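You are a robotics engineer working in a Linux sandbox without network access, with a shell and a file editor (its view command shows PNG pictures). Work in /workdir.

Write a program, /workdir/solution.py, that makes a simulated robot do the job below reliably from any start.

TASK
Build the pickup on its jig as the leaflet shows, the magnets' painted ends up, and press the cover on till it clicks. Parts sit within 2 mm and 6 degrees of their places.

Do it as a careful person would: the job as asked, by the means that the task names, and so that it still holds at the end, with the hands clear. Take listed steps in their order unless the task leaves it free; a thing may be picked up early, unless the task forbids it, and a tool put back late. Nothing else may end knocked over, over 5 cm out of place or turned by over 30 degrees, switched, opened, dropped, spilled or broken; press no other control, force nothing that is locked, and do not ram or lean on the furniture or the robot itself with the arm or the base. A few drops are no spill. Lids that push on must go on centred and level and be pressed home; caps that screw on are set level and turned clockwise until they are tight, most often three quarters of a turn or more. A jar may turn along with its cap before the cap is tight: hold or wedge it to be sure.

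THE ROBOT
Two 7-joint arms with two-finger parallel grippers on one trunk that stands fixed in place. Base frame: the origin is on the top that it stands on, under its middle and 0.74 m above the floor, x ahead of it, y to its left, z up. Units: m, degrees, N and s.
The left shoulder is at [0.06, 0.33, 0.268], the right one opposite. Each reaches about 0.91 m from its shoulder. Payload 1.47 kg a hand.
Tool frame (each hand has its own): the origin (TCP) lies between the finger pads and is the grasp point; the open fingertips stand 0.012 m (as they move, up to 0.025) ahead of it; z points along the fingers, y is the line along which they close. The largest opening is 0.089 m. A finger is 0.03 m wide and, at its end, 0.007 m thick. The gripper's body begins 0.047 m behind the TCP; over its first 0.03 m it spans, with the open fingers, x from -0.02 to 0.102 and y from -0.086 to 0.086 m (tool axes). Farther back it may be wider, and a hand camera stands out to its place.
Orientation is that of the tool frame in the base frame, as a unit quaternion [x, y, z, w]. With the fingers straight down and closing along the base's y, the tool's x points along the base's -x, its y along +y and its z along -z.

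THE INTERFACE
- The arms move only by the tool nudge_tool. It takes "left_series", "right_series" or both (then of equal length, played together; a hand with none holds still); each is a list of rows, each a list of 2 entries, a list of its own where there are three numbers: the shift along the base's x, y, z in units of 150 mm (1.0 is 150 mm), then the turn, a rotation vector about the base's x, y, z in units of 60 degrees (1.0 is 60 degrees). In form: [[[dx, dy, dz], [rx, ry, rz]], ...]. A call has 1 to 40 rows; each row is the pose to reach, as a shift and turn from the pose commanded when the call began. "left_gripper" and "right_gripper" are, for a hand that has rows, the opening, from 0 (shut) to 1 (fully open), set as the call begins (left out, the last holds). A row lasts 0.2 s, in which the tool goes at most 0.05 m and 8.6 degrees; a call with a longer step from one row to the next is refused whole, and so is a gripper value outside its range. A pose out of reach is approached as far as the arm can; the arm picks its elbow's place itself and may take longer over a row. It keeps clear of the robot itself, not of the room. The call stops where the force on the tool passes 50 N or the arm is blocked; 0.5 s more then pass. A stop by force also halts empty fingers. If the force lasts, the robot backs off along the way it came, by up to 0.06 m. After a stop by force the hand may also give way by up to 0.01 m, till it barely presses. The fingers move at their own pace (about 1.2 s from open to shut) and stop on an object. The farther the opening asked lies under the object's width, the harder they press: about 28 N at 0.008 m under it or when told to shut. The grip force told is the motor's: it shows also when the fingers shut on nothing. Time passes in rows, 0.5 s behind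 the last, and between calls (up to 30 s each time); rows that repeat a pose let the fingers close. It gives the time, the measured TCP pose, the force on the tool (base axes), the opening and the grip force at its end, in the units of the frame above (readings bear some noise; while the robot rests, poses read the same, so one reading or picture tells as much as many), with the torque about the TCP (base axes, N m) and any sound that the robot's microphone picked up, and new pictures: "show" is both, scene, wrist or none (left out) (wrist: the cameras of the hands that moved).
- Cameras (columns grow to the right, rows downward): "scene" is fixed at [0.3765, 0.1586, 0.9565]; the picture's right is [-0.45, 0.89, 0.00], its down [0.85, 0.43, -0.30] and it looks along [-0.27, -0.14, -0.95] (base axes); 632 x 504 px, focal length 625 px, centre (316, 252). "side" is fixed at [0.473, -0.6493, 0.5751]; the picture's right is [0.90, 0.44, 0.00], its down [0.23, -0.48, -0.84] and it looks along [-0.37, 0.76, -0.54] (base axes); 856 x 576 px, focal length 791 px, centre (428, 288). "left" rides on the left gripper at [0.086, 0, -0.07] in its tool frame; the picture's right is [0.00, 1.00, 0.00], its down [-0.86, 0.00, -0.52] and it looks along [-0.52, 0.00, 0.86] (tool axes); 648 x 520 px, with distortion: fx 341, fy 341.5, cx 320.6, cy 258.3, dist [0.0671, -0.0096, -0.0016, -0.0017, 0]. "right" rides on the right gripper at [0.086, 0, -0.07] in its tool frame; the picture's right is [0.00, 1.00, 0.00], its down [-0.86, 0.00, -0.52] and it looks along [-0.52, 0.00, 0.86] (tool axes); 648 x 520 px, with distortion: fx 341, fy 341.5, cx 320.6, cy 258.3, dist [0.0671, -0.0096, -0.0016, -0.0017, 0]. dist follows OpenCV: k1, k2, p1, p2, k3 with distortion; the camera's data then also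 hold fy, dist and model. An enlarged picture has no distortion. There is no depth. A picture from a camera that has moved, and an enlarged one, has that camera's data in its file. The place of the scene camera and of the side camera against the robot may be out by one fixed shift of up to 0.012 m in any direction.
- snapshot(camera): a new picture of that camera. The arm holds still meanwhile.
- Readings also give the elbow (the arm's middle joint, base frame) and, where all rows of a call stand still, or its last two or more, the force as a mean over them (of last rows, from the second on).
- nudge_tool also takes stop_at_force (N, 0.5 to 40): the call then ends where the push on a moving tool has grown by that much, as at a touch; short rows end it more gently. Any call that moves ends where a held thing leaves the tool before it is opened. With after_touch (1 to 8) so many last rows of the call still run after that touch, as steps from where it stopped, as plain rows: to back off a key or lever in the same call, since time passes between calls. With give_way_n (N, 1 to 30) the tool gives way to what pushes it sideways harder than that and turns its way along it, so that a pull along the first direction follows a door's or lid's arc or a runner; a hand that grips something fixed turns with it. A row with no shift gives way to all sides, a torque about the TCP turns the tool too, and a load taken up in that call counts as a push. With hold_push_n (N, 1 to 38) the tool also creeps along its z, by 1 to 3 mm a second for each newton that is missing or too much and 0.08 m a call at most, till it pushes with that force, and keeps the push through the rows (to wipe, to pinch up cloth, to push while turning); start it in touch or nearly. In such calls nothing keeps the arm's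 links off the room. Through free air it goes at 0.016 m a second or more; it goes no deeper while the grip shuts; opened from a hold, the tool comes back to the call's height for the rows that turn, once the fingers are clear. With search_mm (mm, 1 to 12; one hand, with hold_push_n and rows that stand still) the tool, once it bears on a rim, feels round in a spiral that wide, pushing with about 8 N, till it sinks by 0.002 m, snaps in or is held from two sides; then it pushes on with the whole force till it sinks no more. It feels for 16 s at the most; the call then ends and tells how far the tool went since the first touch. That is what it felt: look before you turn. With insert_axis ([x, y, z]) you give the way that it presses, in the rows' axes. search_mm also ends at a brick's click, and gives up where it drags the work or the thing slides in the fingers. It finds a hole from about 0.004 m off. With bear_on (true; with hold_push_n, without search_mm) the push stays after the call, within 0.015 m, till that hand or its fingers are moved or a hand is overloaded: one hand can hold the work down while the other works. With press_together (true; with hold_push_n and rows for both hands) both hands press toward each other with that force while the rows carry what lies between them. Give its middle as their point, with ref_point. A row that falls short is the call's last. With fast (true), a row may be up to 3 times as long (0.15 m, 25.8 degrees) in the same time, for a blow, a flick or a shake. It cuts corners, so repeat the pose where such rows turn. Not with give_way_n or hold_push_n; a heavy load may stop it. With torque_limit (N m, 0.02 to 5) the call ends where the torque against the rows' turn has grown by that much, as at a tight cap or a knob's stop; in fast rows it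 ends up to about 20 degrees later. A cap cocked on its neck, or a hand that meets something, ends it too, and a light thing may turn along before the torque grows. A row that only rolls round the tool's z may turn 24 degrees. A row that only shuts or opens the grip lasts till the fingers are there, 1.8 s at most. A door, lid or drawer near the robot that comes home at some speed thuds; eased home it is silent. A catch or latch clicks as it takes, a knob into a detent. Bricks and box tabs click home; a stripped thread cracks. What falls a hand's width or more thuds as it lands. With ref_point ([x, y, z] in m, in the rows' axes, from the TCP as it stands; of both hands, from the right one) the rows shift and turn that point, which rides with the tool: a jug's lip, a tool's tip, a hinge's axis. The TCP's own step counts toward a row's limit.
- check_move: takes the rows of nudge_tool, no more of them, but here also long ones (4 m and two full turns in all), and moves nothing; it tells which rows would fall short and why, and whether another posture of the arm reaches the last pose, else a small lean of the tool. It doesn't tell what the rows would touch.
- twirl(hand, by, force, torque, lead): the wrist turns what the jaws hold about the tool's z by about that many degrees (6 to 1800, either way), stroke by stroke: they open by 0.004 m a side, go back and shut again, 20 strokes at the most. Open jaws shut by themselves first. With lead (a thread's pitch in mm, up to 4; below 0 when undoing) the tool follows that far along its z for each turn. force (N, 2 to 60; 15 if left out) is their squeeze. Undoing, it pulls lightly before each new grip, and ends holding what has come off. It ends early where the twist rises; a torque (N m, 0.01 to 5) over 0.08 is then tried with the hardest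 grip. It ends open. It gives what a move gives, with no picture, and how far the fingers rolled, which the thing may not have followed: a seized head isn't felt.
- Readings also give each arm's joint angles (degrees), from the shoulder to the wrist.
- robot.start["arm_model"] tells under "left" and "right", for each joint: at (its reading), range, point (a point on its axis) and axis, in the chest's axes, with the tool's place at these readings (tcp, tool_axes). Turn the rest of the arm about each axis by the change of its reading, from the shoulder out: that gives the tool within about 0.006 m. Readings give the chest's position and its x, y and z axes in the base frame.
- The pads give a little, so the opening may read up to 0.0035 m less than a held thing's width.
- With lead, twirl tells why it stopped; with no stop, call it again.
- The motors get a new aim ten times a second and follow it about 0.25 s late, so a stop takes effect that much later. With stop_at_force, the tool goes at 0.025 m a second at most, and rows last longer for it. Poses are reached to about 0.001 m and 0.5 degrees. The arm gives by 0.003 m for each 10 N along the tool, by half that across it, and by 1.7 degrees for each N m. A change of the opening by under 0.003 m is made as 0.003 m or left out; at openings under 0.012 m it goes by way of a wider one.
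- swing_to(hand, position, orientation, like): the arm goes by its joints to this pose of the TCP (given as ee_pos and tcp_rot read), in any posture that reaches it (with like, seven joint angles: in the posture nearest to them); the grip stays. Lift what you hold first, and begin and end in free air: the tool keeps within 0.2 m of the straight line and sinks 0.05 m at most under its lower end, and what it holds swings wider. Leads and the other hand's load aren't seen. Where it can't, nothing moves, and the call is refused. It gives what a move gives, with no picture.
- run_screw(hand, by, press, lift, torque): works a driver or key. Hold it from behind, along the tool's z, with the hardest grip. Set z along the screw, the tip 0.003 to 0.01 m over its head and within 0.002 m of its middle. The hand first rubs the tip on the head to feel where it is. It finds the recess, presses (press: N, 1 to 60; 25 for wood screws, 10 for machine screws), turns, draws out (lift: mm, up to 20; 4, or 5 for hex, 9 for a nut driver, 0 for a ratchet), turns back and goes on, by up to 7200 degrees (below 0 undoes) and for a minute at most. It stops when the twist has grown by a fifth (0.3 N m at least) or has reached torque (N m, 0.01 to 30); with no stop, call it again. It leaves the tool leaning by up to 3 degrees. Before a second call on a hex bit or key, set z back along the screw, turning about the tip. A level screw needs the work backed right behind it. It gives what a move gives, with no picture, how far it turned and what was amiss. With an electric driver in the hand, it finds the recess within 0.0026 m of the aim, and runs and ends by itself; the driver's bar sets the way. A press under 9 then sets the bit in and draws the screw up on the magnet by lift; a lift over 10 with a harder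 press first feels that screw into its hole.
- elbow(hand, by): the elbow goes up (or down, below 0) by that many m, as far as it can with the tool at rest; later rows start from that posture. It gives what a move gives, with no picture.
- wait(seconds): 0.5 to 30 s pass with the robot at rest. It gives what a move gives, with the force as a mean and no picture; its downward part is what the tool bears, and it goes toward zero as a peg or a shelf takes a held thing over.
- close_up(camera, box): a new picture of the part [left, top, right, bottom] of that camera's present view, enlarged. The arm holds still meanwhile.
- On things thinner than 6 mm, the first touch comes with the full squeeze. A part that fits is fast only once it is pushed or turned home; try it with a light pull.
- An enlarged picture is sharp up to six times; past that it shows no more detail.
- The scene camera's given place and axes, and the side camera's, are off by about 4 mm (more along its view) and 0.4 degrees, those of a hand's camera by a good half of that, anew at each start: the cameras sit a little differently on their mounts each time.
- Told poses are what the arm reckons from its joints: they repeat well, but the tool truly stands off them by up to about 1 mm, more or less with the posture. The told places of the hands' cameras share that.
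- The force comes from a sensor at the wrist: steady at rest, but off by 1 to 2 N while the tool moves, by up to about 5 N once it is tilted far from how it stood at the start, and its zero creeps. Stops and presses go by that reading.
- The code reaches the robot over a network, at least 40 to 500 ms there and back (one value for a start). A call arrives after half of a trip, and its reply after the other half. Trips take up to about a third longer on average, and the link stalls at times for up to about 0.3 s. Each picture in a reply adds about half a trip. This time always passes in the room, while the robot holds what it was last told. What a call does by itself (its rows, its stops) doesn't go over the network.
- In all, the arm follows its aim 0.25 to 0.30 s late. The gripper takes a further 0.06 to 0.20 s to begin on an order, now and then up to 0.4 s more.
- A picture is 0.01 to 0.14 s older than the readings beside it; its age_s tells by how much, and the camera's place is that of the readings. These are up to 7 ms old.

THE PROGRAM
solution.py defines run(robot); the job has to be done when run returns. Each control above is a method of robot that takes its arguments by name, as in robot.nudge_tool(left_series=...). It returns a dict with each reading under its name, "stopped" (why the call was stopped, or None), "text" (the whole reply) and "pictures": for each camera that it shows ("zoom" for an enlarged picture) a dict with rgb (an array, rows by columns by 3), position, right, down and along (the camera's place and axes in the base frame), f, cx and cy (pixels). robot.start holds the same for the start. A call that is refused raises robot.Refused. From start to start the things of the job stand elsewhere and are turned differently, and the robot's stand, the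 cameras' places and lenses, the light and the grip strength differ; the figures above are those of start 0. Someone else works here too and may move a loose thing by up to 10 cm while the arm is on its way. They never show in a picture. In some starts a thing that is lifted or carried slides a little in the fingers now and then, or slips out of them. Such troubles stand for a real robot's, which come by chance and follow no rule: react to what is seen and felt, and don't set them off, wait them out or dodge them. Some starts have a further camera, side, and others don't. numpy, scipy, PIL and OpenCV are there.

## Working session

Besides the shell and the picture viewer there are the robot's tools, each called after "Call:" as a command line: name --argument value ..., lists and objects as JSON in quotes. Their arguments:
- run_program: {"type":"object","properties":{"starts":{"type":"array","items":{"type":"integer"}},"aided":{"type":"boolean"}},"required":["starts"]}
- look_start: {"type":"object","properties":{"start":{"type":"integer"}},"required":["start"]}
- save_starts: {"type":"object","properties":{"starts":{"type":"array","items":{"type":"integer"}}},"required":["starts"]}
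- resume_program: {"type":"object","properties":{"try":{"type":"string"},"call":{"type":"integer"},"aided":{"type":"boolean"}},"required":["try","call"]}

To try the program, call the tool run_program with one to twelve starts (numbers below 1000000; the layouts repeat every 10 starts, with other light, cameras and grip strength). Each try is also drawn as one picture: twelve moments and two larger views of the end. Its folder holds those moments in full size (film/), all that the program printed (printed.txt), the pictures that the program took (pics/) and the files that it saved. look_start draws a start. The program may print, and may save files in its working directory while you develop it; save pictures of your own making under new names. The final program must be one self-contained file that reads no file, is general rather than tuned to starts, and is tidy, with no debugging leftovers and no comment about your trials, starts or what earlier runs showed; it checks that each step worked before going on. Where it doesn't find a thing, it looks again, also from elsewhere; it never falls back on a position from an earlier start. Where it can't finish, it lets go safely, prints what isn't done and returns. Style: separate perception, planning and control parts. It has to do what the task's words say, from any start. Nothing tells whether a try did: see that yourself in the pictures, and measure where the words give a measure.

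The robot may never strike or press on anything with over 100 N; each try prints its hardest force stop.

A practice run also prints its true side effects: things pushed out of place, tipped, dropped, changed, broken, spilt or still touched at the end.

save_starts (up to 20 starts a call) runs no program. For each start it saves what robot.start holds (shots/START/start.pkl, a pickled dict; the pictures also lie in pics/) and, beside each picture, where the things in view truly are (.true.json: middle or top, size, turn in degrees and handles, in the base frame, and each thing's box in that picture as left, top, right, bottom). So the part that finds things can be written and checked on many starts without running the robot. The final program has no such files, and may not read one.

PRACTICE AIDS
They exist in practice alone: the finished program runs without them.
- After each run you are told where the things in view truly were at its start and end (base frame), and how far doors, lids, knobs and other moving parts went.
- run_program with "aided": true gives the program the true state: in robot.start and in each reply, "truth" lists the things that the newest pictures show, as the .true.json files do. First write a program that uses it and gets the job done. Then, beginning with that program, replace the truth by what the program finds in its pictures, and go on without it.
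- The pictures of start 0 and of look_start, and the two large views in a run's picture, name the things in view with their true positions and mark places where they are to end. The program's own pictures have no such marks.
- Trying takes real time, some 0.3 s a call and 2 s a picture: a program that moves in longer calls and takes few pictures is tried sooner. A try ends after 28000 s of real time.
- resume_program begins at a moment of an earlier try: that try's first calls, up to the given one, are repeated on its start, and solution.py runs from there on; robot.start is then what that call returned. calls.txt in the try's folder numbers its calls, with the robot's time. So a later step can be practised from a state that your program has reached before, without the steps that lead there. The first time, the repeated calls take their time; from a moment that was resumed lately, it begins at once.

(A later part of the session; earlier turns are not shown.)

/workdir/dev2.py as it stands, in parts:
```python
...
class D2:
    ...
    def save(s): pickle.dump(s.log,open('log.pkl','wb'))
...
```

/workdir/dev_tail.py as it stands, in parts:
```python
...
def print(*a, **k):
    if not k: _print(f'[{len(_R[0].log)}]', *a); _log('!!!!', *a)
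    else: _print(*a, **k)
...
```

```bash
cd /workdir && cat src/c_see2.py src/c_see3.py
```

```text
# ======================================================================================
# Perception: finding the things of the job
# ======================================================================================

FIXTURES, PARTS = (JIG, RACK, BOARD), (PLATE, BOBBIN, COVER)
LEVEL, LOOSE = (5, 5, 2, 0.15, 0.15, 3), (4, 4, 5, 10, 5, 4)
PROPPED = (-40, -20, 0, 20, 40)  # turns about its length in which a part may rest on an edge of something
STANDING, LEANING, LYING = (2, 2, 0.01, 0.01, 0.01, 0.01), (0.5, 0.5, 0.01, 4, 4, 0.01), (0.01, 2, 2, 1, 0.01, 0.01)
RARITY = {STANDING: 0.0, LEANING: 0.08, LYING: 0.14}
CAP_TONES = {RED_MAGNET: np.array([1, -1.5, 0.5]), BLUE_MAGNET: np.array([-1, 0, 1])}


def best_of(things):
    return max(things, key=lambda thing: thing.merit, default=None)


def solids_of(things):
    return [solid for thing in things for solid in thing.solids]


def true_mount(view, tool, opening):
    """The camera's pose on its hand, from how it sees the fingers; None if they are not plain to see."""
    shape = finger_shape(opening)
    fingers = best_of(fit(Thing(shape, tool @ rigid(shift)), [view], (3, 3, 4, 0.25, 0.25, 0.25), 2.5)
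                      for shift in itertools.product((0, -3.5, 3.5), repeat=3))
    return inverse(fingers.pose) @ view.pose if fingers.support > 0.8 else None


def find_fixture(shape, view, yaw=None):
    """A large thing that stands level on the table, turned anyhow or to about a yaw."""
    yaws = np.arange(0, 180, 3.0) if yaw is None else yaw + np.arange(-42, 43, 1.5)
    poses = guesses(shape, shape.tone, Plan(view, shape.level, 2.5), yaws, 3)
    poses += [pose @ flat(0, 0, 0, 180) for pose in poses if shape is JIG and yaw is None]
    return best_of(fit(Thing(shape, pose), [view], LEVEL, 4.0) for pose in poses)


def find_leaflet(view, jig_pose):
    """The leaflet, which stands behind the jig and faces about the same way."""
    yaws = heading(jig_pose[:3, 0]) + np.arange(-42, 43, 1.5)
    poses = guesses(LEAFLET, LEAFLET.tone, Plan(view, LEAFLET.level, 2.5), yaws, 60)
    behind = [pose for pose in poses if carried(inverse(jig_pose), pose[:3, 3])[1] > 120]
    return best_of(fit(Thing(LEAFLET, pose), [view], LEVEL, 4.0) for pose in behind[:6])


def find_part(shape, view, floor=10.0):
    """The plate, the bobbin or the cover, lying level, propped up or on its side."""
    plan, yaws = Plan(view, floor + shape.level, 1.6), np.arange(0, 360 / len(shape.turns), 5.0)
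    poses = [pose for tone in np.atleast_2d(shape.tone) for pose in guesses(shape, tone, plan, yaws, 3)]
    poses += [pose @ rigid((0, -8, 0), spin("z", 180)) for pose in poses if len(shape.turns) == 1]
    best = best_of(fit(Thing(shape, pose), [view], LOOSE, 3.0) for pose in poses)
    if best.support > 0.85:
        return best
    poses = [pose for tone in np.atleast_2d(shape.tone) if best.support > 0.3
             for pose in tumbled(best, tone, view, PROPPED, (-18, -8, 0, 8, 18), 8)]
    for roll, edges in shape.toppled.items():
        tone = edges[0, 4]
        bar = replace(shape, edges=rim(rectangle(66, 20 if roll == 180 else 13), shape.level, tone, 2))
        poses += [pose for place in [best.pose] + guesses(bar, tone, plan, yaws[:36], 3)
                  for pose in tumbled(Thing(shape, place), tone, view, [roll], (-8, 0, 8), 2)]
    other = best_of([best] + [fit(Thing(shape, pose), [view], LOOSE, 2.0) for pose in poses])
    return best_of([other, fit(other, [view], LOOSE, 2.0)])


def refit(thing, view, others=(), height=None):
    """A thing that is known to within a few millimetres, as a new view shows it; level if its height is given."""
    pose, spread = thing.pose, LOOSE
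    if height is not None:
        pose, spread = flat(*pose[:2, 3], height, heading(pose[:3, 0])), LEVEL
    best = fit(Thing(thing.shape, pose), [view], spread, 3.0, others)
    for shifts in ([(x, y, 0) for x in (-4, 0, 4) for y in (-3.5, 3.5)], [(x, 0, 0) for x in (-7, -3.5, 3.5, 7)]):
        best = best_of([best] + [fit(Thing(thing.shape, pose @ rigid(shift)), [view], spread, 3.0, others) for shift in shifts])
        pose = pose @ rigid((0, carried(inverse(pose), best.pose[:3, 3])[1], 0))
    return best


def cap_spots(shape, view):
    """Points on the lines of sight along which a dot of a magnet's paint stands out from all round it."""
    plan = Plan(view, shape.level, 0.8)
    paint = cv2.GaussianBlur(plan.image @ CAP_TONES[shape].astype(np.float32), (0, 0), 1.0 / plan.cell)
    span = np.arange(-10, 11) * plan.cell
    ring = np.abs(np.hypot(span[:, None], span) - 6.3) < 0.6 * plan.cell
    contrast = (paint - cv2.dilate(paint, ring.astype(np.uint8))) * cv2.erode(plan.seen, np.ones((11, 11)))
    return [plan.points[(np.linalg.norm(plan.points - plan.points[top], axis=2) < 6) & (paint > paint[top] - contrast[top] / 2)].mean(0)
            for top in peaks(contrast, 6 / plan.cell, 12) if contrast[top] > 0.36]


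def floor_under(point, ground):
    """The height at which a thing would rest there, on the table or on one of some level things."""
    return max([solid.top for solid in solids_of(ground) if solid.distance((*point[:2], solid.top - 0.8)) < 0], default=0.0)


def slid(pose, point, eye, height):
    """A pose, moved along the line of sight till a point that rides with it is at a height.

    A picture tells a thing's direction much better than its distance.
    """
    return shifted(pose, (point - eye) * (height - point[2]) / (point - eye)[2])


def grounded(thing, view, ground):
    """A fixture set on the table, or a part lifted out of what it lies on."""
    floor = 0.0 if thing.shape in FIXTURES else min(floor_under(corner, ground) for corner in thing.corners)
    lift = floor - (thing.pose[2, 3] if thing.shape in FIXTURES else thing.corners[:, 2].min())
    if lift < 0 and thing.shape not in FIXTURES:
        return thing
    return replace(thing, pose=slid(thing.pose, thing.cap, view.eye, thing.cap[2] + lift))


def settled(part, views, ground):
    """A part that has fallen over, set to rest on what is under it, unless the views show it to be propped up."""
    shape, level = part.shape, flat(0, 0, 0, heading(part.pose[:3, 0]))
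    rest = level @ rigid(R=spin("x", part.roll))
    upright, resting = np.abs(rest[2, :3]) > 0.6, part
    for reach in (2.5, 1.2):
        resting = Thing(shape, rigid(resting.middle - rest[:3, 2] * shape.height / 2, rest[:3, :3]))
        lift = floor_under(resting.middle, ground) - resting.corners[:, 2].min()
        resting.pose = slid(resting.pose, resting.middle, views[0].eye, resting.middle[2] + lift)
        resting = fit(resting, views, np.r_[np.where(upright, 0.01, 3), np.where(upright, 3, 0.01)], reach)
        rest = resting.pose
    return resting if resting.support > part.support - 0.08 else part


def gleam(magnet, view):
    """How plainly, from 0 to 1, a view shows the streak of light that runs along a magnet's bare steel."""
    points = carried(magnet.pose, np.outer(np.arange(1.5, magnet.shape.height - 5), UP))
    across = unit(np.cross(magnet.pose[:3, 2], view.eye - magnet.middle))
    profile = view.colours(view.project(points[:, None] + np.outer(np.linspace(-3.6, 3.6, 25), across))).mean(2)
    ridge = profile[:, 7:-7] - np.maximum(profile[:, :-14], profile[:, 14:])
    return float(np.tanh(ridge / 0.3).mean(0).max())


def sightings_of(point, rays):
    """How many of some lines of sight, each an eye and a spot, pass through a point."""
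    misses = [np.linalg.norm(np.cross(point - eye, unit(spot - eye))) / (1.5 + 0.004 * np.linalg.norm(spot - eye)) for eye, spot in rays]
    return np.exp(-np.square(misses)).sum()


def magnet_guesses(shape, view, spot, ground):
    """Yields (pose, spread) for the ways a magnet could stand, lie or lean in the rack with its cap on a line of sight."""
    nearest = min(ground, key=lambda thing: thing.solids[0].distance(spot), default=None)
    along = (1, 0, 0) if nearest is None else nearest.pose[:3, 0]
    holes = [carried(rack.pose, (x, 0, RACK_FLOOR)) for rack in ground if rack.shape is RACK for x in RACK_HOLES]
    for floor in {0.0} | {solid.top for solid in solids_of(ground) if solid.distance(view.at_height(spot, solid.top)) < 40}:
        foot = view.at_height(spot, floor + shape.level) - shape.level * UP
        if floor_under(foot, ground) == floor and all(np.linalg.norm(foot - bottom) > 10 for bottom in holes):
            yield rigid(foot, axes_from(UP, along)), STANDING
        cap = view.at_height(spot, floor + POLE_RADIUS)
        lying = max((Thing(shape, rigid(cap - shape.level * axis, axes_from(axis, -UP))) for axis in spin("z", range(0, 360, 2))[..., 0]),
                    key=lambda magnet: gleam(magnet, view))
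        if floor_under(lying.middle, ground) == floor:
            yield lying.pose, LYING
    for bottom in holes:
        cap, pivot = view.at_height(spot, RACK_FLOOR + shape.level), bottom + 4 * UP
        if np.linalg.norm((cap - bottom)[:2]) < 2:
            yield rigid(cap - shape.level * UP, axes_from(UP, along)), STANDING
        if angle_between(cap - pivot, UP) < 22:
            yield rigid(pivot - 4 * unit(cap - pivot), axes_from(cap - pivot, along)), LEANING


def find_magnet(shape, spot, views, ground, rays=()):
    """The magnet whose cap the first view shows at a spot; all views and earlier lines of sight tell how it stands."""
    others = [solid for solid in solids_of(ground) if solid.distance(spot) < 40]

    def promise(guess):
        match = Match(Thing(shape, guess[0]), views, 0.8, others)
        return (match.support(guess[0]) + match.support(guess[0], 1.3)) / 2

    def likelihood(guess):
        magnet = Thing(shape, guess[0])
        length = np.linalg.norm(np.cross(magnet.pose[:3, 2], unit(views[0].eye - magnet.middle)))
        streak = length * (gleam(magnet, views[0]) - 0.2)
        return promise(guess) - RARITY[guess[1]] + 0.5 * streak + 0.2 * sightings_of(magnet.cap, rays)

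    fitted = [(fit(Thing(shape, pose), views, spread, 1.3, others).pose, spread)
              for pose, spread in magnet_guesses(shape, views[0], spot, ground)
              if not any(solid.hides(Thing(shape, pose).cap[None], views[0].eye, -3.0)[0] for solid in others)]
    best = max(fitted, key=likelihood, default=None)
    return best and replace(fit(Thing(shape, best[0]), views[:1], best[1], 0.6, others), support=promise(best))


def find_held(shape, tool, grip, view):
    """A part between the fingers, which may have slid or turned in the plane of their pads."""
    spread, pivot = (3, 0.5, 2, 2, 3, 0.7), shape.height - 4
    slips = [(0, 0, 0), (0, -3, 0), (0, -6, 0), (0, 0, -10), (0, 0, 10), (3, 0, 0), (-3, 0, 0)]
    if shape in MAGNETS:
        # It is too small to show its distance or its tilt towards the camera, so it is taken to slide along its axis.
        grip = rigid(grip[:3, 3], axes_from(grip[:3, 2], np.cross((0, 1, 0), grip[:3, 2])))
        spread, slips = (0.01, 0.3, 3, 0.3, 0.5, 0.01), slips[:3]
    starts = [tool @ grip @ rigid((x, 0, z + pivot), spin("y", turn)) @ rigid(-UP * pivot) for x, z, turn in slips]
    found = [fit(Thing(shape, pose), [view], spread, 1.6, pivot=pivot) for pose in starts]
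    return max(found, key=lambda part: part.support + 0.1 * (part is found[0]))


# ======================================================================================
# Perception: what is known to be on the table
# ======================================================================================

class Bench:
    """The things that stand or lie about, and the steps that are built on the jig."""

    def __init__(self):
        self.things, self.built = [], []
        self.rays = {shape: [] for shape in MAGNETS}  # the latest lines of sight to dots of each paint

    def all(self, *shapes):
        return [thing for thing in self.things if thing.shape in shapes]

    def one(self, shape):
        return best_of(self.all(shape))

    def knows(self, *shapes):
        return all(any(thing.support > 0 for thing in self.all(shape)) for shape in shapes)

    def swap(self, old, new):
        self.things = [thing for thing in self.things if thing not in old] + new

    def seated(self, step):
        return Thing(step.shape, self.one(JIG).pose @ step.seat)

    def assembly(self):
        return [self.seated(step) for step in self.built] if self.all(JIG) else []

    def clear_lift(self, step):
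        """The lift above its seat at which a part is well clear of the assembly."""
        return max(thing.corners[:, 2].max() for thing in self.all(JIG) + self.assembly()) + 7 - step.seat[2, 3]

    def solids(self, *without):
        return solids_of(thing for thing in self.things + self.assembly() if thing not in without)

    def ground(self):
        """The things on which a loose part may rest."""
        return self.all(*FIXTURES) + [part for part in self.assembly() if part.shape not in MAGNETS]

    def solids_near(self, thing):
        return [solid for solid in self.solids(thing) if solid.distance(thing.middle) < 80]

    def wanted(self):
        """The shapes of the parts that are still to be built, one for each."""
        return [step.shape for step in STEPS if step not in self.built]

    def locate(self, shape, view):
        """Looks all over a view for a fixture or a larger part. The jig keeps its front once that is known."""
        if shape in PARTS:
            return self.at_rest(find_part(shape, view), [view])
        return find_fixture(shape, view, heading(self.one(JIG).pose[:3, 0]) if shape is JIG and self.built else None)

    def at_rest(self, thing, views):
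        return settled(thing, views, self.ground()) if thing.roll else thing

    def is_real(self, thing, view):
        """Whether a thing shows well in a view, is no picture on the leaflet, and is near the work if it has fallen over."""
        printed = any(solid.hides(view.at_height(thing.middle, 0)[None], view.eye)[0] for solid in solids_of(self.all(LEAFLET)))
        near = not thing.lies or (thing.roll and any(solid.distance(thing.middle) < 130 for solid in solids_of(self.ground())))
        return thing.support > thing.shape.proof and thing.merit > 0.58 and near and not printed

    def search(self, shapes, view):
        """Looks for the fixtures, or for those of the larger parts that are still to be built."""
        for shape in shapes:
            found = self.locate(shape, view) if shape in FIXTURES or shape in self.wanted() else None
            if found and self.is_real(found, view):
                self.swap(self.all(shape), [max(self.all(shape) + [found], key=lambda thing: thing.merit - 0.1 * thing.lies)])

    def review(self, view):
        """Brings the things that a view shows up to date."""
        for thing in self.all(*FIXTURES) + self.all(*PARTS):
            if view.frames(thing.corners).mean() > 0.3:
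                found = refit(thing, view, self.solids_near(thing), 0.0 if thing.shape in FIXTURES else None)
                found = self.at_rest(found, [view])
                if found.support < thing.shape.proof + 0.05 or not self.is_real(found, view):
                    found = best_of([found, self.locate(thing.shape, view)])
                if self.is_real(found, view):
                    self.swap([thing], [grounded(found, view, self.ground())])
        sought = MAGNETS if self.wanted() != [COVER] else ()
        found = [magnet for shape in sought for magnet in self.magnets(shape, self.spots(shape, view), [view]) if magnet.support > 0.3]
        stale = [magnet for magnet in self.all(*MAGNETS) if self.should_show(magnet, view)
                 or any(np.linalg.norm(magnet.cap - new.cap) < 10 for new in found if new.shape is magnet.shape)]
        self.swap(stale, found)

    def spots(self, shape, view):
        """The dots of a magnet's paint in a view, but for those that are printed or belong to the pickup."""
        blinds = solids_of(self.all(LEAFLET) + [part for part in self.assembly() if part.shape in MAGNETS])
        return [spot for spot in cap_spots(shape, view)
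                if not any(solid.hides(view.at_height(spot, 0)[None], view.eye, 3.0)[0] for solid in blinds)]

    def magnets(self, shape, spots, views):
        found = [find_magnet(shape, spot, views, self.ground(), self.rays[shape]) for spot in spots]
        self.rays[shape] = (self.rays[shape] + [(views[0].eye, spot) for spot in spots])[-14:]
        return list(filter(None, found))

    def should_show(self, magnet, view):
        around = magnet.cap + np.c_[circle(12, corners=8), np.zeros(8)]
        return view.shows(around, self.solids_near(magnet)).all()

    def measure(self, thing, views):
        """A thing as a close view and some wider ones show it; None if they don't."""
        if thing.shape in MAGNETS:
            spots = [spot for spot in self.spots(thing.shape, views[0])
                     if np.linalg.norm(views[0].at_height(spot, thing.cap[2]) - thing.cap) < 8]
            found = best_of(self.magnets(thing.shape, spots, views))
        else:
            found = self.at_rest(fit(thing, views, LOOSE, 2.0), views)
            if found.tilt < 3.5:
                level = Thing(thing.shape, flat(*found.pose[:3, 3], heading(found.pose[:3, 0])))
                found = grounded(fit(level, views, (1, 1, 1, 0.01, 0.01, 1), 1.0), views[0], self.ground())
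            if Match(found, views[:1], 0.6).support(found.pose) < 0.25:
                return None
        return found if found and found.support > 0.45 else None

    def candidates(self, step):
        """The things that may serve for a step. One that was left on the jig goes first, as it is in the way."""
        things, base = self.all(step.shape), self.one(JIG).solids[0]
        return [thing for thing in things if base.distance((*thing.middle[:2], 0)) <= 0] or things

    def room_for(self, step, fixed):
        """The rack and a free shift that takes it away from a step's part right beside it, or (None, None)."""
        for rack, part in itertools.product(self.all(RACK), self.candidates(step)):
            beside = [thing for thing in self.things if rack.solids[0].distance((*thing.middle[:2], 0)) > 0]
            shift = -32 * np.sign(carried(inverse(rack.pose), part.middle)[1]) * rack.pose[:3, 1]
            moved = rack.solids[0].placed(rigid(shift))
            if (part in beside and rack.solids[0].distance(part.corners).min() < 20
                    and all(moved.distance(thing.corners).min() > 20 for thing in beside)
                    and all(moved.distance(solid.corners).min() > 5 for solid in fixed)):
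                return rack, shift
        return None, None

    def nearest(self, shape, point, within):
        near = [thing for thing in self.all(shape) if np.linalg.norm(thing.middle - point) < within]
        return min(near, key=lambda thing: np.linalg.norm(thing.middle - point), default=None)

    def sight_assembly(self, view, held, surely):
        """The jig's pose as a near view shows it, with that view's own errors; None if the jig is not there.

        held: the next part, unless it is set in; surely: whether the jig is known well enough to be only trimmed.
        """
        jig, others = self.one(JIG), held.solids if held else []
        whole = Thing(assembly_shape(len(self.built), 0 if held else 1), jig.pose)
        found = fit(whole, [view], (1.5, 1.5, 1.5, 0.1, 0.1, 0.5), 1.5, others)
        if found.sight > 0.15 and (found.support < 0.6 or not surely):
            found = max(found, refit(whole, view, others, 0.0), key=lambda thing: thing.support + 0.03 * (thing is found))
        if found.sight > 0.15 and found.support < 0.55:
            anew = refit(replace(whole, pose=find_fixture(JIG, view, heading(jig.pose[:3, 0])).pose), view, others, 0.0)
            found = max(found, anew, key=lambda thing: thing.support + 0.1 * (thing is found))
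        if found.support < 0.4:
            self.swap([jig], [replace(jig, support=jig.support * (found.sight < 0.3))])
            return jig.pose if self.knows(JIG) else None
        pose = self.by_bobbin(found.pose, view, others) if self.wanted()[0] in MAGNETS else found.pose
        top = carried(pose, UP * PIN_TOP)
        x, y, _ = view.at_height(top, PIN_TOP)
        self.swap([jig], [Thing(JIG, flat(x, y, 0, heading(pose[:3, 0])), found.support, found.sight)])
        return pose

    def by_bobbin(self, jig_pose, view, others):
        """The jig's pose, trimmed to suit the bobbin, which has some play on its pins."""
        magnets = solids_of(Thing(step.shape, jig_pose @ step.seat) for step in self.built if step.shape in MAGNETS)
        bobbin = fit(Thing(BOBBIN, jig_pose @ STEPS[1].seat), [view], (0.5, 0.5, 0.5, 0.1, 0.1, 0.5), 1.0, others + magnets)
        return bobbin.pose @ inverse(STEPS[1].seat) if bobbin.support > 0.6 else jig_pose

    def lift_of(self, step, view, jig_pose):
        """How far a part stands above its seat; None if the view doesn't show it there."""
        seat = jig_pose @ step.seat
        others = solids_of(Thing(built.shape, jig_pose @ built.seat) for built in self.built
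                           if step.shape is not COVER or built.shape in MAGNETS)
        found = max((fit(Thing(step.shape, raised(seat, lift)), [view], (0.3, 0.3, 3, 2, 2, 0.5), 1.2, others)
                     for lift in np.arange(0, step.caught + 2, 2.0)), key=lambda part: part.support - 0.01 * abs(gap(seat, part.pose)[2]))
        return float(gap(seat, found.pose)[2]) if found.support > 0.5 else None
```

```bash
cd /workdir && cat src/f_control.py; cat dev_tail.py mk.sh lg.sh pk.sh; cat t64.py; sh pk.sh 039_start12 40 140
```

```text
# ======================================================================================
# Control: the arms and their cameras
# ======================================================================================

def series(hand, rows):
    """Rows of shifts and rotation vectors as the robot takes them."""
    return {hand + "_series": (np.array(rows) / np.repeat([150, 60], 3)).reshape(-1, 2, 3).tolist()}


class Hands:
    """The two arms, driven by poses. Keeps the latest readings and the poses last commanded."""

    FULL_OPENING = 88.9

    def __init__(self, robot):
        self.robot, self.readings = robot, dict(robot.start)
        self.aims = {hand: self.tool(hand) for hand in HANDS}
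        self.clicks = 0

    def call(self, control, **arguments):
        try:
            reply = getattr(self.robot, control)(**arguments)
        except self.robot.Refused as refusal:
            raise Refusal(f"the robot refused a move: {refusal}") from refusal
        self.readings.update(reply)
        self.clicks += any(line.startswith("heard") and ("snap" in line or "click" in line) for line in reply["text"].splitlines())
        return reply

    def tool(self, hand):
        R = Rotation.from_quat(self.readings[hand + "_tcp_rot"]).as_matrix()
        return rigid(1000 * np.array(self.readings[hand + "_ee_pos"]), R)

    def posture(self, hand):
        return np.array(self.readings[hand + "_joint angles"], float)

    def postures(self):
        return {hand: self.posture(hand) for hand in HANDS}

    def opening(self, hand):
        return 1000 * self.readings[hand + "_grip_width"]

    def rows(self, hand, poses, step):
        """The rows that lead straight from pose to pose in steps of some millimetres at most."""
        rows = [np.zeros(6)]
        for start, pose in zip([self.aims[hand], *poses], poses):
            way = gap(start, pose)
            count = int(np.ceil(max(np.linalg.norm(way[:3]) / step, np.linalg.norm(way[3:]) / 6.5, 1)))
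            rows += list(np.linspace(rows[-1], gap(self.aims[hand], pose), min(count, 40) + 1)[1:])
        return rows[1:]

    def nudge(self, hand, pose, step, opening=None, via=(), **feel):
        """Plays the rows of a move to a pose; feel holds nudge_tool's arguments for touching and pushing."""
        arguments = series(hand, self.rows(hand, [*via, pose], step))
        if opening is not None:
            arguments[hand + "_gripper"] = min(opening / self.FULL_OPENING, 1.0)
        reply = self.call("nudge_tool", **arguments, **feel)
        arrived = not reply["stopped"] and np.linalg.norm(gap(pose, self.tool(hand))[:3]) < 3
        self.aims[hand] = pose if arrived else self.tool(hand)
        return reply

    def move(self, hand, pose, opening=None, step=25.0):
        """Moves straight through free air."""
        for _ in range(2):
            reply = self.nudge(hand, pose, step, opening)
            if reply["stopped"]:
                raise Trouble(reply["stopped"])
            if self.aims[hand] is pose:
                return
        raise Trouble(f"the {hand} hand fell short of its pose")

    def can_follow(self, hand, way):
        """Whether the robot finds all of a way in reach."""
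        rows = [gap(self.aims[hand], pose) for pose in way[::-(len(way) // 40 + 1)][::-1]]
        return "short" not in self.call("check_move", **series(hand, rows))["text"]

    def glide(self, hand, way):
        """Follows a way of closely spaced poses through free air."""
        for first in range(0, len(way), 26):
            *via, pose = way[first:first + 26]
            reply = self.nudge(hand, pose, 24.0, via=via)
            if self.aims[hand] is not pose:
                raise Trouble(reply["stopped"] or f"the {hand} hand fell short on its way")

    def set_opening(self, hand, opening):
        self.nudge(hand, self.aims[hand], 1.0, opening)

    def feel_towards(self, hand, pose, force):
        """Moves slowly to a pose, or till the push has grown by a force."""
        start = self.aims[hand]
        reply = self.nudge(hand, pose, 2.0, stop_at_force=force)
        if "row's line" in (reply["stopped"] or ""):
            way = unit(gap(start, pose)[:3])
            self.aims[hand] = shifted(start, way * (gap(start, self.tool(hand))[:3] @ way))
        return reply

    def feel_for_hole(self, hand, force, width):
        """Presses down and feels round in a spiral till the held thing sinks in."""
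        self.nudge(hand, self.aims[hand], 1.0, hold_push_n=force, search_mm=width, insert_axis=[0, 0, -1])
        self.aims[hand] = self.tool(hand)

    def drag(self, hand, shift, force):
        """Moves slowly sideways while the fingertips bear on something."""
        self.nudge(hand, shifted(self.aims[hand], shift), 1.0, hold_push_n=force)
        self.aims[hand] = self.tool(hand)

    def line_up(self, hand, pose, shifts, point=np.eye(4)):
        """Nears a pose by way of some shifts from it, trimming off how far a point of the tool stays beside its way.

        Gives the pose to command in order to reach the one wanted.
        """
        aim = pose @ point
        for shift in shifts:
            self.move(hand, shifted(aim, shift) @ inverse(point), step=12.0)
            error = gap(self.tool(hand) @ point, shifted(pose @ point, shift))
            error[:3] -= unit(shift) * (unit(shift) @ error[:3])
            trim = twist(0.7 * error)
            aim = rigid(aim[:3, 3] + trim[:3, 3], trim[:3, :3] @ aim[:3, :3])
        return aim @ inverse(point)

    def swing(self, hand, pose, posture):
        """Goes by the joints to a pose."""
        reply = self.call("swing_to", hand=hand, position=(pose[:3, 3] / 1000).tolist(), like=posture.tolist(),
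                          orientation=Rotation.from_matrix(pose[:3, :3]).as_quat().tolist())
        self.aims[hand] = self.tool(hand) if reply["stopped"] else pose
        if reply["stopped"]:
            raise Trouble(reply["stopped"])


class Eyes:
    """The cameras on the hands."""

    def __init__(self, hands):
        self.hands = hands
        self.lenses = hands.robot.start["pictures"]
        self.mounts = {hand: inverse(hands.tool(hand)) @ camera_pose(self.lenses[hand]) for hand in HANDS}
        self.trued = set()

    def box(self, hand, points):
        """The part of a hand camera's picture that frames some points."""
        lens = self.lenses[hand]
        size = np.array(lens["rgb"].shape[1::-1])
        p = carried(inverse(self.hands.tool(hand) @ self.mounts[hand]), points)
        pixels = np.clip([lens["cx"], lens["cy"]] + lens["f"] * p[:, :2] / np.maximum(p[:, 2:], 1), 0, size)
        half = size / 2 * max((np.ptp(pixels, axis=0) / size).max(), 1 / 6)
        middle = np.clip((pixels.min(0) + pixels.max(0)) / 2, half, size - half)
        return [int(round(v)) for v in np.r_[middle - half, middle + half]]

    def view(self, hand, points):
        """An enlarged view of some points."""
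        picture = self.hands.call("close_up", camera=hand, box=self.box(hand, points))["pictures"]["zoom"]
        tool = self.hands.tool(hand)
        fingers = Thing(finger_shape(self.hands.opening(hand)), tool)
        return View(picture, tool @ self.mounts[hand], fingers.solids + TRUNK)

    def view_round(self, hand, centre, radius):
        return self.view(hand, centre + np.c_[circle(radius), np.zeros(16)])

    def true_up(self, hand):
        """Measures, once, how a camera sits on its empty hand."""
        if hand not in self.trued:
            self.hands.set_opening(hand, 40)
            tool = self.hands.tool(hand)
            view = self.view(hand, carried(tool, [(18, -42, 28), (18, 42, 28), (-16, -42, -12), (-16, 42, -12)]))
            view.blinds = []
            mount = true_mount(view, tool, self.hands.opening(hand))
            if mount is not None:
                self.mounts[hand] = mount
                self.trued.add(hand)


import pickle as _pickle, time as _time, traceback as _tb, functools as _ft
np.set_printoptions(precision=1, suppress=True, linewidth=200)
_LOG = open('log.txt', 'w'); _R = [None]; _SNAP = []
def _log(*a):
    r = _R[0]; print(f'[{len(r.log):3d} {r.t:5.0f}]', *a, file=_LOG, flush=True)
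class _Rec:
    def __init__(s, robot):
        s.r, s.start, s.Refused, s.log, s.t0, s.t, s.truth = robot, robot.start, robot.Refused, [], _time.time(), 0, {}
    def __getattr__(s, name):
        def f(**kw):
            try: r = getattr(s.r, name)(**kw)
            except s.r.Refused as e:
                s.log.append((name, kw, 'Refused: ' + str(e))); _log('   REFUSED', name, str(e)[:200]); raise
            s.log.append((name, kw, r)); s.t = r.get('t', s.t)
            if name == 'close_up':
                s.truth = r.get('truth', []); _log('   picture', kw['camera'])
            elif name == 'check_move':
                if 'short' in r['text']: _log('   check SHORT', r['text'][-170:])
            else:
                h = kw.get('hand') or ('left' if 'left_series' in kw else 'right')
                extra = [l for l in r['text'].split('\n') if not l.startswith(('left_', 'right_', 'chest', 't:', 'left joints', 'right joints'))]
                q = np.array(r[h + '_joint angles'])
                _log('  ', name[:5], h[0], np.array(r[h + '_ee_pos']) * 1e3, 'w', round(r[h + '_grip_width'] * 1e3, 1), 'F', np.array(r[h + '_force']), q.round().astype(int),
                     ('dq %.0f' % np.abs(q - kw['like']).max()) if 'like' in kw else '', *[f'{k}={v}' for k, v in kw.items() if k in ('stop_at_force', 'search_mm')], ' | '.join(extra)[:170])
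            return r
        return f
_NAME = {PLATE: 'copper base plate', BOBBIN: 'wound bobbin', COVER: 'pickup cover', JIG: 'pickup jig', RACK: 'magnet rack', BOARD: 'pickup parts board', RED_MAGNET: 'red-tipped pole magnet', BLUE_MAGNET: 'blue-tipped pole magnet', LEAFLET: 'pickup leaflet'}
def _s(t):
    if isinstance(t, Thing):
        s = f'<{t.shape.name[:6]} {t.pose[:3, 3]} y{heading(t.pose[:3, 0]):.0f} t{t.tilt:.1f} s{t.support:.2f}/{t.sight:.2f}'
        c = t.middle if t.shape not in (PLATE, BOBBIN) else t.middle - 4 * t.pose[:3, 1]
        cand = [x for x in _R[0].truth if x['name'] == _NAME.get(t.shape) and 'centre' in x]
        if cand and t.shape is not LEAFLET:
            x = min(cand, key=lambda x: np.linalg.norm(np.array(x['centre']) * 1e3 - c)); e = c - np.array(x['centre']) * 1e3
            if np.linalg.norm(e) < 30: s += f" err{e} tt{x.get('tilt')}"
        return s + '>'
    if isinstance(t, Option):
        return f'<opt {t.hand} c{t.cost:.0f} {t.tool[:3, 3]} lean{angle_between(t.tool[:3, 2], -UP):.0f} yaw{heading(t.tool[:3, 0]):.0f} g{t.grasp.cost if t.grasp else 0:.0f} {None if t.posture is None else t.posture.round().astype(int)}>'
    if isinstance(t, Step): return t.name
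    if isinstance(t, list): return '[' + ' '.join(_s(x) for x in t) + ']'
    if isinstance(t, np.ndarray): return str(t[:3, 3] if t.shape == (4, 4) else t)
    return str(t)
def _wrap(owner, name, show=lambda a, r: _s(r)):
    f = owner[name] if isinstance(owner, dict) else getattr(owner, name)
    def g(*a, **k):
        t0 = _time.process_time(); r = f(*a, **k); _log(name, show(a, r), f'({_time.process_time() - t0:.1f}s)'); return r
    owner.__setitem__(name, g) if isinstance(owner, dict) else setattr(owner, name, g)
def _snap(tag, view, things): _SNAP.append((len(_R[0].log), tag, view.pose, [(t.shape.name, t.pose) for t in things if t]))
def _things(a, r): _snap('review', a[1], a[0].things); return '\n      '.join([''] + [_s(t) for t in a[0].things if a[1].frames(t.middle)])
_wrap(Bench, 'review', _things)
_wrap(Bench, 'measure', lambda a, r: (_snap('measure', a[2][0], [r]), _s(r))[1])
_wrap(Bench, 'sight_assembly', lambda a, r: (_snap('jig', a[1], [a[0].one(JIG)] + a[0].assembly()), f'{_s(r)} {_s(a[0].one(JIG))}')[1])
_wrap(Bench, 'lift_of')
_wrap(globals(), 'find_held', lambda a, r: (_snap('held', a[3], [r]), f'{_s(r)} moved {gap(a[2], inverse(a[1]) @ r.pose)}')[1])
_wrap(globals(), 'true_mount', lambda a, r: None if r is None else gap(inverse(a[1]) @ a[0].pose, r))
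_wrap(Job, 'draw_out'); _wrap(Planner, 'dragging', lambda a, r: r[1]); _wrap(Job, 'carry'); _wrap(Job, 'plan_pick'); _wrap(Job, 'follow_up'); _wrap(Job, 'press'); _wrap(Job, 'insert', lambda a, r: f'search={a[3]} lift {r:.1f}'); _wrap(Job, 'set_aside'); _wrap(Job, 'make_room'); _wrap(Job, 'look_closer'); _wrap(Job, 'look_behind_jig', lambda a, r: _s(a[0].bench.all(LEAFLET)))
_wrap(Planner, 'route', lambda a, r: r and len(r)); _wrap(Planner, 'explore', lambda a, r: r and len(r))
_wrap(Job, 'build', lambda a, r: '=========== done ' + a[1].name)
_glide = Hands.glide
def _g(self, hand, way):
    arm, q = Arm(self.robot.start, hand), self.posture(hand)
    for p in way: q = q if q is None else arm.follow(q, p)
    r = _glide(self, hand, way); _log('glide', r, len(way), 'drift', None if q is None else (self.posture(hand) - q).round().astype(int)); return r
Hands.glide = _g
_DROP = DROPRATE; _MODE = 'DROPMODE'
if 'short' in _MODE: del STEPS[2:8]
_rng = np.random.default_rng(); _due = {}
class _Dropper:
    def __init__(s, robot): s.r, s.start, s.Refused, s.t, s.w = robot, robot.start, robot.Refused, 0, {}
    def drop(s, h, rows):
        _log('   DROP'); still = [[[0, 0, 0], [0, 0, 0]]]
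        s.r.nudge_tool(**{h + '_series': rows or still, h + '_gripper': (s.w[h] + 0.008) / 0.0889}); del _due[h]
        r = s.r.nudge_tool(**{h + '_series': still, h + '_gripper': 0}); r['stopped'] = 'the held thing left the tool'; return r
    def __getattr__(s, name):
        def f(**kw):
            h = kw.get('hand') or kw.get('camera') or ('left' if 'left_series' in kw else 'right'); g = kw.get(h + '_gripper')
            if g: _due.pop(h, None)
            if name == 'nudge_tool' and h in _due and s.t + 0.2 * len(kw[h + '_series']) + 0.5 > _due[h] and len(kw) == 1:
                rows = np.array(kw[h + '_series']); k = int(np.clip((_due[h] - s.t) / 0.2, 0, len(rows) - 1))
                if k: s.r.nudge_tool(**{h + '_series': rows[:k].tolist()})
                return s.drop(h, (rows[k:k + 3] - rows[k - 1] * (k > 0)).tolist() if k < 8 else (rows[k:k + 3] - rows[k - 1]).reshape(-1, 2, 3).__mul__([[1], [0]]).tolist())
            r = getattr(s.r, name)(**kw); s.t = r.get('t', s.t)
            if g == 0 and 0.004 < r[h + '_grip_width'] and abs(r[h + '_grip_width'] - 0.05) > 0.003 and _rng.random() < _DROP * (0.5 if abs(r[h + '_grip_width'] - 0.03) < 0.002 else 1):
                _due[h], s.w[h] = s.t + _rng.uniform(1.5, 9), r[h + '_grip_width']
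            return r
        return f
_print = print
def print(*a, **k):
    if not k: _print(f'[{len(_R[0].log)}]', *a); _log('!!!!', *a)
    else: _print(*a, **k)
_MODEL = {'left': {'point': [[0.06, 0.33, 0.0], [0.06, 0.33, 0.0], [-0.018, 0.3919, 0.2756], [0.028, 0.3735, 0.2928], [0.349, 0.2316, 0.2816], [0.349, 0.2316, 0.2816], [0.4178, 0.1994, 0.1846]], 'axis': [[0.0, 0.0, -1.0], [0.6217, 0.7832, 0.0], [0.2663, -0.2114, -0.9404], [0.4, 0.9119, -0.0917], [-0.877, 0.4099, 0.2507], [0.4233, 0.906, -0.0003], [0.0004, 0.0001, 1.0]], 'range': [[-175.0, 175.0], [-116.0, 118.0], [-175.0, 175.0], [-3.0, 181.0], [-175.0, 175.0], [-95.0, 178.0], [-175.0, 175.0]]}, 'right': {'point': [[0.06, -0.33, 0.0], [0.06, -0.33, 0.0], [0.0486, -0.4284, 0.2758], [0.0936, -0.4035, 0.2865], [0.3762, -0.2043, 0.2256], [0.3762, -0.2043, 0.2256], [0.4352, -0.1568, 0.1284]], 'axis': [[0.0, 0.0, 1.0], [-0.9934, 0.115, 0.0], [-0.0389, -0.3358, 0.9411], [-0.5153, 0.8137, 0.269], [0.7203, 0.5813, -0.3784], [-0.6284, 0.7779, -0.0011], [-0.0013, -0.0025, -1.0]], 'range': [[-175.0, 175.0], [-116.0, 118.0], [-175.0, 175.0], [-3.0, 181.0], [-175.0, 175.0], [-95.0, 178.0], [-175.0, 175.0]]}}
def _resume(robot):
    st = dict(robot.start); pics = {}; st.update(robot.r.wait(seconds=0.5))
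    for h in HANDS: r = robot.r.snapshot(camera=h); pics.update(r['pictures'])
    st.update(pictures=pics, arm_model=_MODEL); robot.start = st
    n = int(_MODE.split('built')[1]); build = Job.build
    def b(self, step):
        if not self.bench.things:
            self.survey(JIG); self.bench.things = self.bench.all(*FIXTURES, LEAFLET); self.astray = True; self.bench.built = STEPS[:n]
        if STEPS.index(step) == n: build(self, step)
    Job.build = b
_call = Hands.call
def _capped(self, control, **k):
    if len(_R[0].log) == _CAP and not _SNAP[-1][1] == 'cap': _SNAP.append((0, 'cap', np.eye(4), [])); raise Impasse('dev cap')
    return _call(self, control, **k)
Hands.call = _capped; _CAP = 260 if 'built' in _MODE else 750
_run = run
def run(robot):
    rec = _R[0] = _Rec(_Dropper(robot) if _DROP else robot)
    if 'built' in _MODE: _resume(rec)
    try: _run(rec)
    except Exception: print(_tb.format_exc())
    print('real', round(_time.time() - rec.t0), 'cpu', round(_time.process_time()), 'sim', rec.t)
    _pickle.dump((robot.start, rec.log), open('rec.pkl', 'wb')); _pickle.dump(_SNAP, open('snap.pkl', 'wb'))
cd /workdir; cat src/*.py dev_tail.py | sed "s/DROPRATE/${1:-0}/; s/DROPMODE/$2/" > solution.py; python3 -m pyflakes solution.py 2>/dev/null | head; python3 -c "import ast;ast.parse(open('solution.py').read())"
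#!/bin/bash
# lg.sh run from to [regex to drop]
awk -v a=$2 -v b=$3 '/^\[/{split(substr($0,2),w," "); n=w[1]+0} n>=a&&n<=b' runs/$1/log.txt | grep -v -E "picture|route|${4:-zzzz}" | sed -E 's/ +/ /g; s/\[ /[/g; s/ \]/]/g; s/ \([0-9.]+s\)//; s/stopped in row/st/; s/the force on the tool changed by as much as was asked.*/touch/' | cut -c1-190
grep "picture" runs/$1/log.txt | cut -c2-4 | awk -v a=$2 -v b=$3 '$1>=a&&$1<=b{printf "%s,",$1}'; echo
exec(open('sn.py').read().split("if __name__")[0])
def job_of(run,k,built):
    R=Run(run); P=Planner(R.S); B=Bench()
    last=[x for x in R.N if x[1]=='review' and x[0]<=k][-1]
    B.things=[Thing(SH[n],p) for n,p in last[3]]; B.built=STEPS[:built]
    class H:
        def postures(s): return {h:PARKED for h in HANDS}
    j=Job.__new__(Job); j.bench=B; j.planner=P; j.hands=H(); j.behind=back_row(B.one(JIG),B.one(LEAFLET)); return j
if __name__=='__main__':
    j=job_of('036_start41',152,3); B=j.bench; t=B.all(RED_MAGNET)[0]; t0=time.time(); o=j.plan_pick(STEPS[3],[t]); print(o and (o.hand,o.cost,o.grasp.width,angle_between(o.tool[:3,2],-UP)),time.time()-t0)
    B.things.remove(t); grip=inverse(o.grasp.tool); opts=list(j.planner.resting_places(o,grip,j.room()))
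    low=j.planner.carrying(o.close,o.posture,opts,load_spheres(t.shape,grip,o.grasp.width),j.room()); print(low.cost,low.thing.middle)
    B.things.append(low.thing); o=j.plan_pick(STEPS[3],[low.thing]); print(o and (o.hand,o.cost,o.grasp.width,angle_between(o.tool[:3,2],-UP)))
50,55,57,62,73,75,80,82,97,102,104,109,121,126,128,133,
```

```bash
cd /workdir && ls runs/039_start12/pics | head -40 | tr '\n' ' '; ./lg.sh 039_start12 40 112 "swing|true_mount" | head -90
```

```text
055_left.json 055_left.png 056_right.json 056_right.png 062_zoom.json 062_zoom.png 063_zoom.json 063_zoom.png 073_zoom.json 073_zoom.png 074_zoom.json 074_zoom.png 077_zoom.json 077_zoom.png 081_zoom.json 081_zoom.png 087_zoom.json 087_zoom.png 093_zoom.json 093_zoom.png 095_zoom.json 095_zoom.png 099_zoom.json 099_zoom.png 116_zoom.json 116_zoom.png 122_zoom.json 122_zoom.png 124_zoom.json 124_zoom.png 130_zoom.json 130_zoom.png 143_zoom.json 143_zoom.png 145_zoom.json 145_zoom.png 150_zoom.json 150_zoom.png 153_zoom.json 153_zoom.png [41 232] nudge r [164.6 33. 83.2] w 0.0 F [-0.3 0.5 0.2] [76 -3 -3 147 0 36 -66] 
[42 233] nudge r [164.7 32.9 81.1] w 0.0 F [-0.2 0.4 0.5] [76 -2 -3 147 0 35 -66] 
[43 234] nudge r [164.8 33. 79.1] w 0.0 F [-0.6 0.6 0.7] [76 -2 -2 147 0 35 -66] 
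[44 237] nudge r [164.3 33.9 54.5] w 0.0 F [0. 0.3 1.] [76 2 -2 148 0 30 -66] stop_at_force=3 
[45 244] nudge r [147.4 61.1 51.7] w 0.0 F [-0.2 0. 1.2] [78 6 0 143 0 31 -63] 
[46 245] nudge r [148.5 61.2 81.3] w 0.0 F [-0.4 0.3 0.] [77 2 0 142 0 36 -63] 
[46 245] draw_out None
[46 245] !!!! base plate: there was no way of taking it where it lay
[47 246] nudge r [148.3 61.3 120.6] w 0.0 F [-0.5 0.2 0.6] [77 -4 0 140 0 43 -63] 
[57 261] review 
 <jig [166.5 29.3 0.] y-90 t0.0 s0.87/0.88 err[-0.5 -0.7 -1.] tt0>
 <board [184.3 194.2 -0.] y90 t0.0 s0.95/0.97 err[-2.7 -2.8 -4.5] tt0>
 <base p [141.2 47.9 23.9] y-93 t3.2 s1.00/0.78 err[-2.8 -1.9 4.5] tt0>
 <bobbin [206.8 224.3 10.6] y74 t0.2 s0.91/1.00 err[-2.4 -2.8 1.1] tt0>
 <cover [296.4 152.1 6.6] y17 t8.7 s0.98/0.99 err[-1.6 -2.9 0.5] tt9>
[57 261] review 
 <jig [164.4 29.5 -0.] y-90 t0.0 s0.77/0.95 err[-2.6 -0.5 -1.] tt0>
 <rack [174.5 -181.6 0.] y90 t0.0 s0.98/0.82>
 <board [184.1 196.9 -0.] y90 t0.0 s0.92/0.65 err[-2.9 -0.1 -4.5] tt0>
 <base p [141.4 49.2 23.9] y-93 t4.2 s0.99/1.00 err[-2.7 -0.6 4.4] tt0>
 <bobbin [206.4 225.4 10.9] y74 t1.0 s0.93/0.60 err[-2.7 -1.5 1.4] tt0>
 <cover [296.1 154.5 6.3] y17 t8.4 s0.98/0.97 err[-1.9 -0.4 0.3] tt9>
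 <red ma [203.4 -210.6 0.] y90 t0.0 s0.91/1.00 err[-2.6 -1.6 0.] tt0>
 <red ma [133.3 -122.2 -0.] y90 t0.0 s0.98/1.00 err[-2.7 -1.2 -0.] tt0>
 <blue m [174.5 -169.5 10.] y90 t0.0 s0.93/0.72 err[-2.5 -1.5 -0.5] tt0>
 <blue m [137.2 -170.7 -0.] y90 t0.0 s1.00/1.00 err[-2.8 -1.7 -0.5] tt0>
 <blue m [106. -152.6 -0.] y90 t0.0 s1.00/1.00 err[-3. -1.6 -0.5] tt0>
 <blue m [209.7 -157.4 -0.] y90 t0.0 s0.99/1.00 err[-2.3 -1.4 -0.5] tt0>
[57 261] review 
 <rack [176.7 -179.6 -0.] y90 t0.1 s1.00/0.97>
 <red ma [135.6 -120.4 -0.] y90 t0.0 s1.00/1.00 err[-0.4 0.6 -0.] tt0>
 <red ma [205.8 -208.8 0.] y90 t0.0 s0.79/1.00 err[-0.2 0.2 0.] tt0>
 <blue m [176.7 -167.6 10.] y90 t0.0 s0.97/0.72 err[-0.3 0.4 -0.5] tt0>
 <blue m [211.9 -155.5 -0.] y90 t0.0 s1.00/1.00 err[-0.1 0.5 -0.5] tt0>
 <blue m [108.3 -150.4 -0.] y90 t0.0 s1.00/1.00 err[-0.7 0.6 -0.5] tt0>
 <blue m [139.4 -168.5 -0.] y90 t0.0 s0.94/1.00 err[-0.6 0.5 -0.5] tt0>
[57 261] plan_pick None
[62 300] review 
 <jig [166.9 29.6 0.] y-90 t0.0 s0.95/0.94 err[-0.1 -0.4 -1.] tt0>
 <base p [143.4 49.7 21.7] y-93 t2.4 s1.00/1.00 err[-0.6 -0.1 2.6] tt0>
[62 300] look_closer None
[62 300] plan_pick None
[62 300] plan_pick None
[62 300] make_room False
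[62 300] dragging [0. 32. 0.]
[64 308] nudge r [124.2 54.7 72.8] w 0.0 F [-0.1 0.5 1.1] [78 1 2 145 0 34 61] 
[65 309] nudge r [124. 54.4 70.1] w 0.0 F [-0.1 0.1 0.6] [78 1 2 145 0 33 61] 
[66 310] nudge r [124.9 55.1 68.4] w 0.0 F [-0.6 0.3 0.7] [78 2 2 145 0 33 60] 
[67 313] nudge r [124.7 54.4 45.5] w 0.0 F [0.2 0.1 1.3] [78 6 2 145 0 29 60] stop_at_force=3 st 13 (right hand): touch
[68 320] nudge r [124.7 86. 44.8] w 0.0 F [-0.2 -1.3 3.6] [78 10 3 139 -1 31 62] 
[69 322] nudge r [124.7 85.9 73.9] w 0.0 F [-0.3 0.3 0.5] [78 6 3 138 0 36 61] 
[69 322] draw_out None
[69 322] !!!! base plate: there was no way of taking it where it lay
[70 323] nudge r [125.1 85.7 119.8] w 0.0 F [-0.4 0.7 0.6] [77 0 4 136 0 44 61] 
[70 323] explore 3
[80 338] review 
 <jig [168.8 28.5 0.] y-90 t0.1 s0.85/0.52 err[1.7 -1.5 -1.] tt0>
 <board [188.8 196.4 0.] y90 t0.1 s0.95/0.97 err[1.8 -0.6 -4.5] tt0>
 <base p [145.5 50.4 23.] y-93 t4.8 s1.00/0.70 err[1.5 -0.4 3.5] tt0>
 <bobbin [211. 226.4 10.3] y74 t0.5 s0.92/1.00 err[1.8 -0.7 0.8] tt0>
 <cover [301. 154. 6.1] y17 t8.2 s0.98/0.98 err[3. -1. 0.1] tt9>
[80 338] review 
 <rack [176.8 -181.6 0.] y90 t0.0 s0.97/0.83>
 <jig [166.7 29.9 0.] y-90 t0.1 s0.87/0.97 err[-0.3 -0.1 -1.] tt0>
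 <board [186.5 197.5 0.] y90 t0.0 s0.94/0.65 err[-0.5 0.5 -4.5] tt0>
 <base p [143.8 49.5 26.4] y-93 t1.7 s0.99/1.00 err[-0.2 -1.3 7.1] tt0>
 <bobbin [208.2 224.5 7.5] y75 t11.5 s0.71/0.69 err[-1.5 -1.1 -1.6] tt0>
 <cover [298.7 154.9 7.4] y17 t8.8 s0.91/1.00 err[0.7 0. 1.4] tt9>
 <red ma [205.8 -210.3 -0.] y90 t0.0 s0.93/1.00 err[-0.2 -1.3 -0.] tt0>
 <red ma [135.6 -121.9 -0.] y90 t0.0 s1.00/1.00 err[-0.4 -0.9 -0.] tt0>
 <blue m [176.9 -169. 10.] y90 t0.0 s0.98/0.72 err[-0.1 -1. -0.5] tt0>
 <blue m [108.4 -152.2 -0.] y90 t0.0 s1.00/1.00 err[-0.6 -1.2 -0.5] tt0>
 <blue m [139.6 -170.3 -0.] y90 t0.0 s0.95/1.00 err[-0.4 -1.3 -0.5] tt0>
 <blue m [212. -157.1 -0.] y90 t0.0 s0.98/1.00 err[0. -1.1 -0.5] tt0>
[80 338] review 
 <rack [176.7 -178.7 -0.] y90 t0.1 s0.99/0.99>
 <red ma [135.4 -119.6 -0.] y90 t0.0 s1.00/1.00 err[-0.6 1.4 -0.] tt0>
 <red ma [205.8 -207.9 0.] y90 t0.0 s0.77/1.00 err[-0.2 1.1 0.] tt0>
 <blue m [176.6 -166.8 10.] y90 t0.0 s1.00/0.72 err[-0.4 1.2 -0.5] tt0>
 <blue m [211.9 -154.5 -0.] y90 t0.0 s1.00/1.00 err[-0.1 1.5 -0.5] tt0>
 <blue m [139.4 -167.7 -0.] y90 t0.0 s0.96/1.00 err[-0.6 1.3 -0.5] tt0>
 <blue m [108.2 -149.6 -0.] y90 t0.0 s1.00/1.00 err[-0.8 1.4 -0.5] tt0>
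[80 338] plan_pick <opt right c161 [139.4 50.8 56.4] lean33 yaw-94 g63 [20 53 78 107 -40 100 -151]>
[82 371] review 
 <jig [168.2 29.3 -0.] y-90 t0.1 s0.95/0.92 err[1.2 -0.7 -1.] tt0>
 <base p [144.6 49.9 21.5] y-93 t0.9 s1.00/1.00 err[0.6 -0.8 2.3] tt0>
[82 371] look_closer None
[82 371] plan_pick None
[82 371] plan_pick None
[82 371] make_room False
```

```bash
cd /workdir && python3 -c "
from PIL import Image
a=Image.open('runs/039_start12/pics/081_zoom.png'); b=Image.open('runs/039_start12/pics/099_zoom.png'); c=Image.open('runs/039_start12/pics/130_zoom.png')
im=Image.new('RGB',(a.width*2,a.height)); im.paste(a,(0,0)); im.paste(c,(a.width,0)); im.save('pics/a.png'); print(im.size)"
```

```text
(1296, 520)
```

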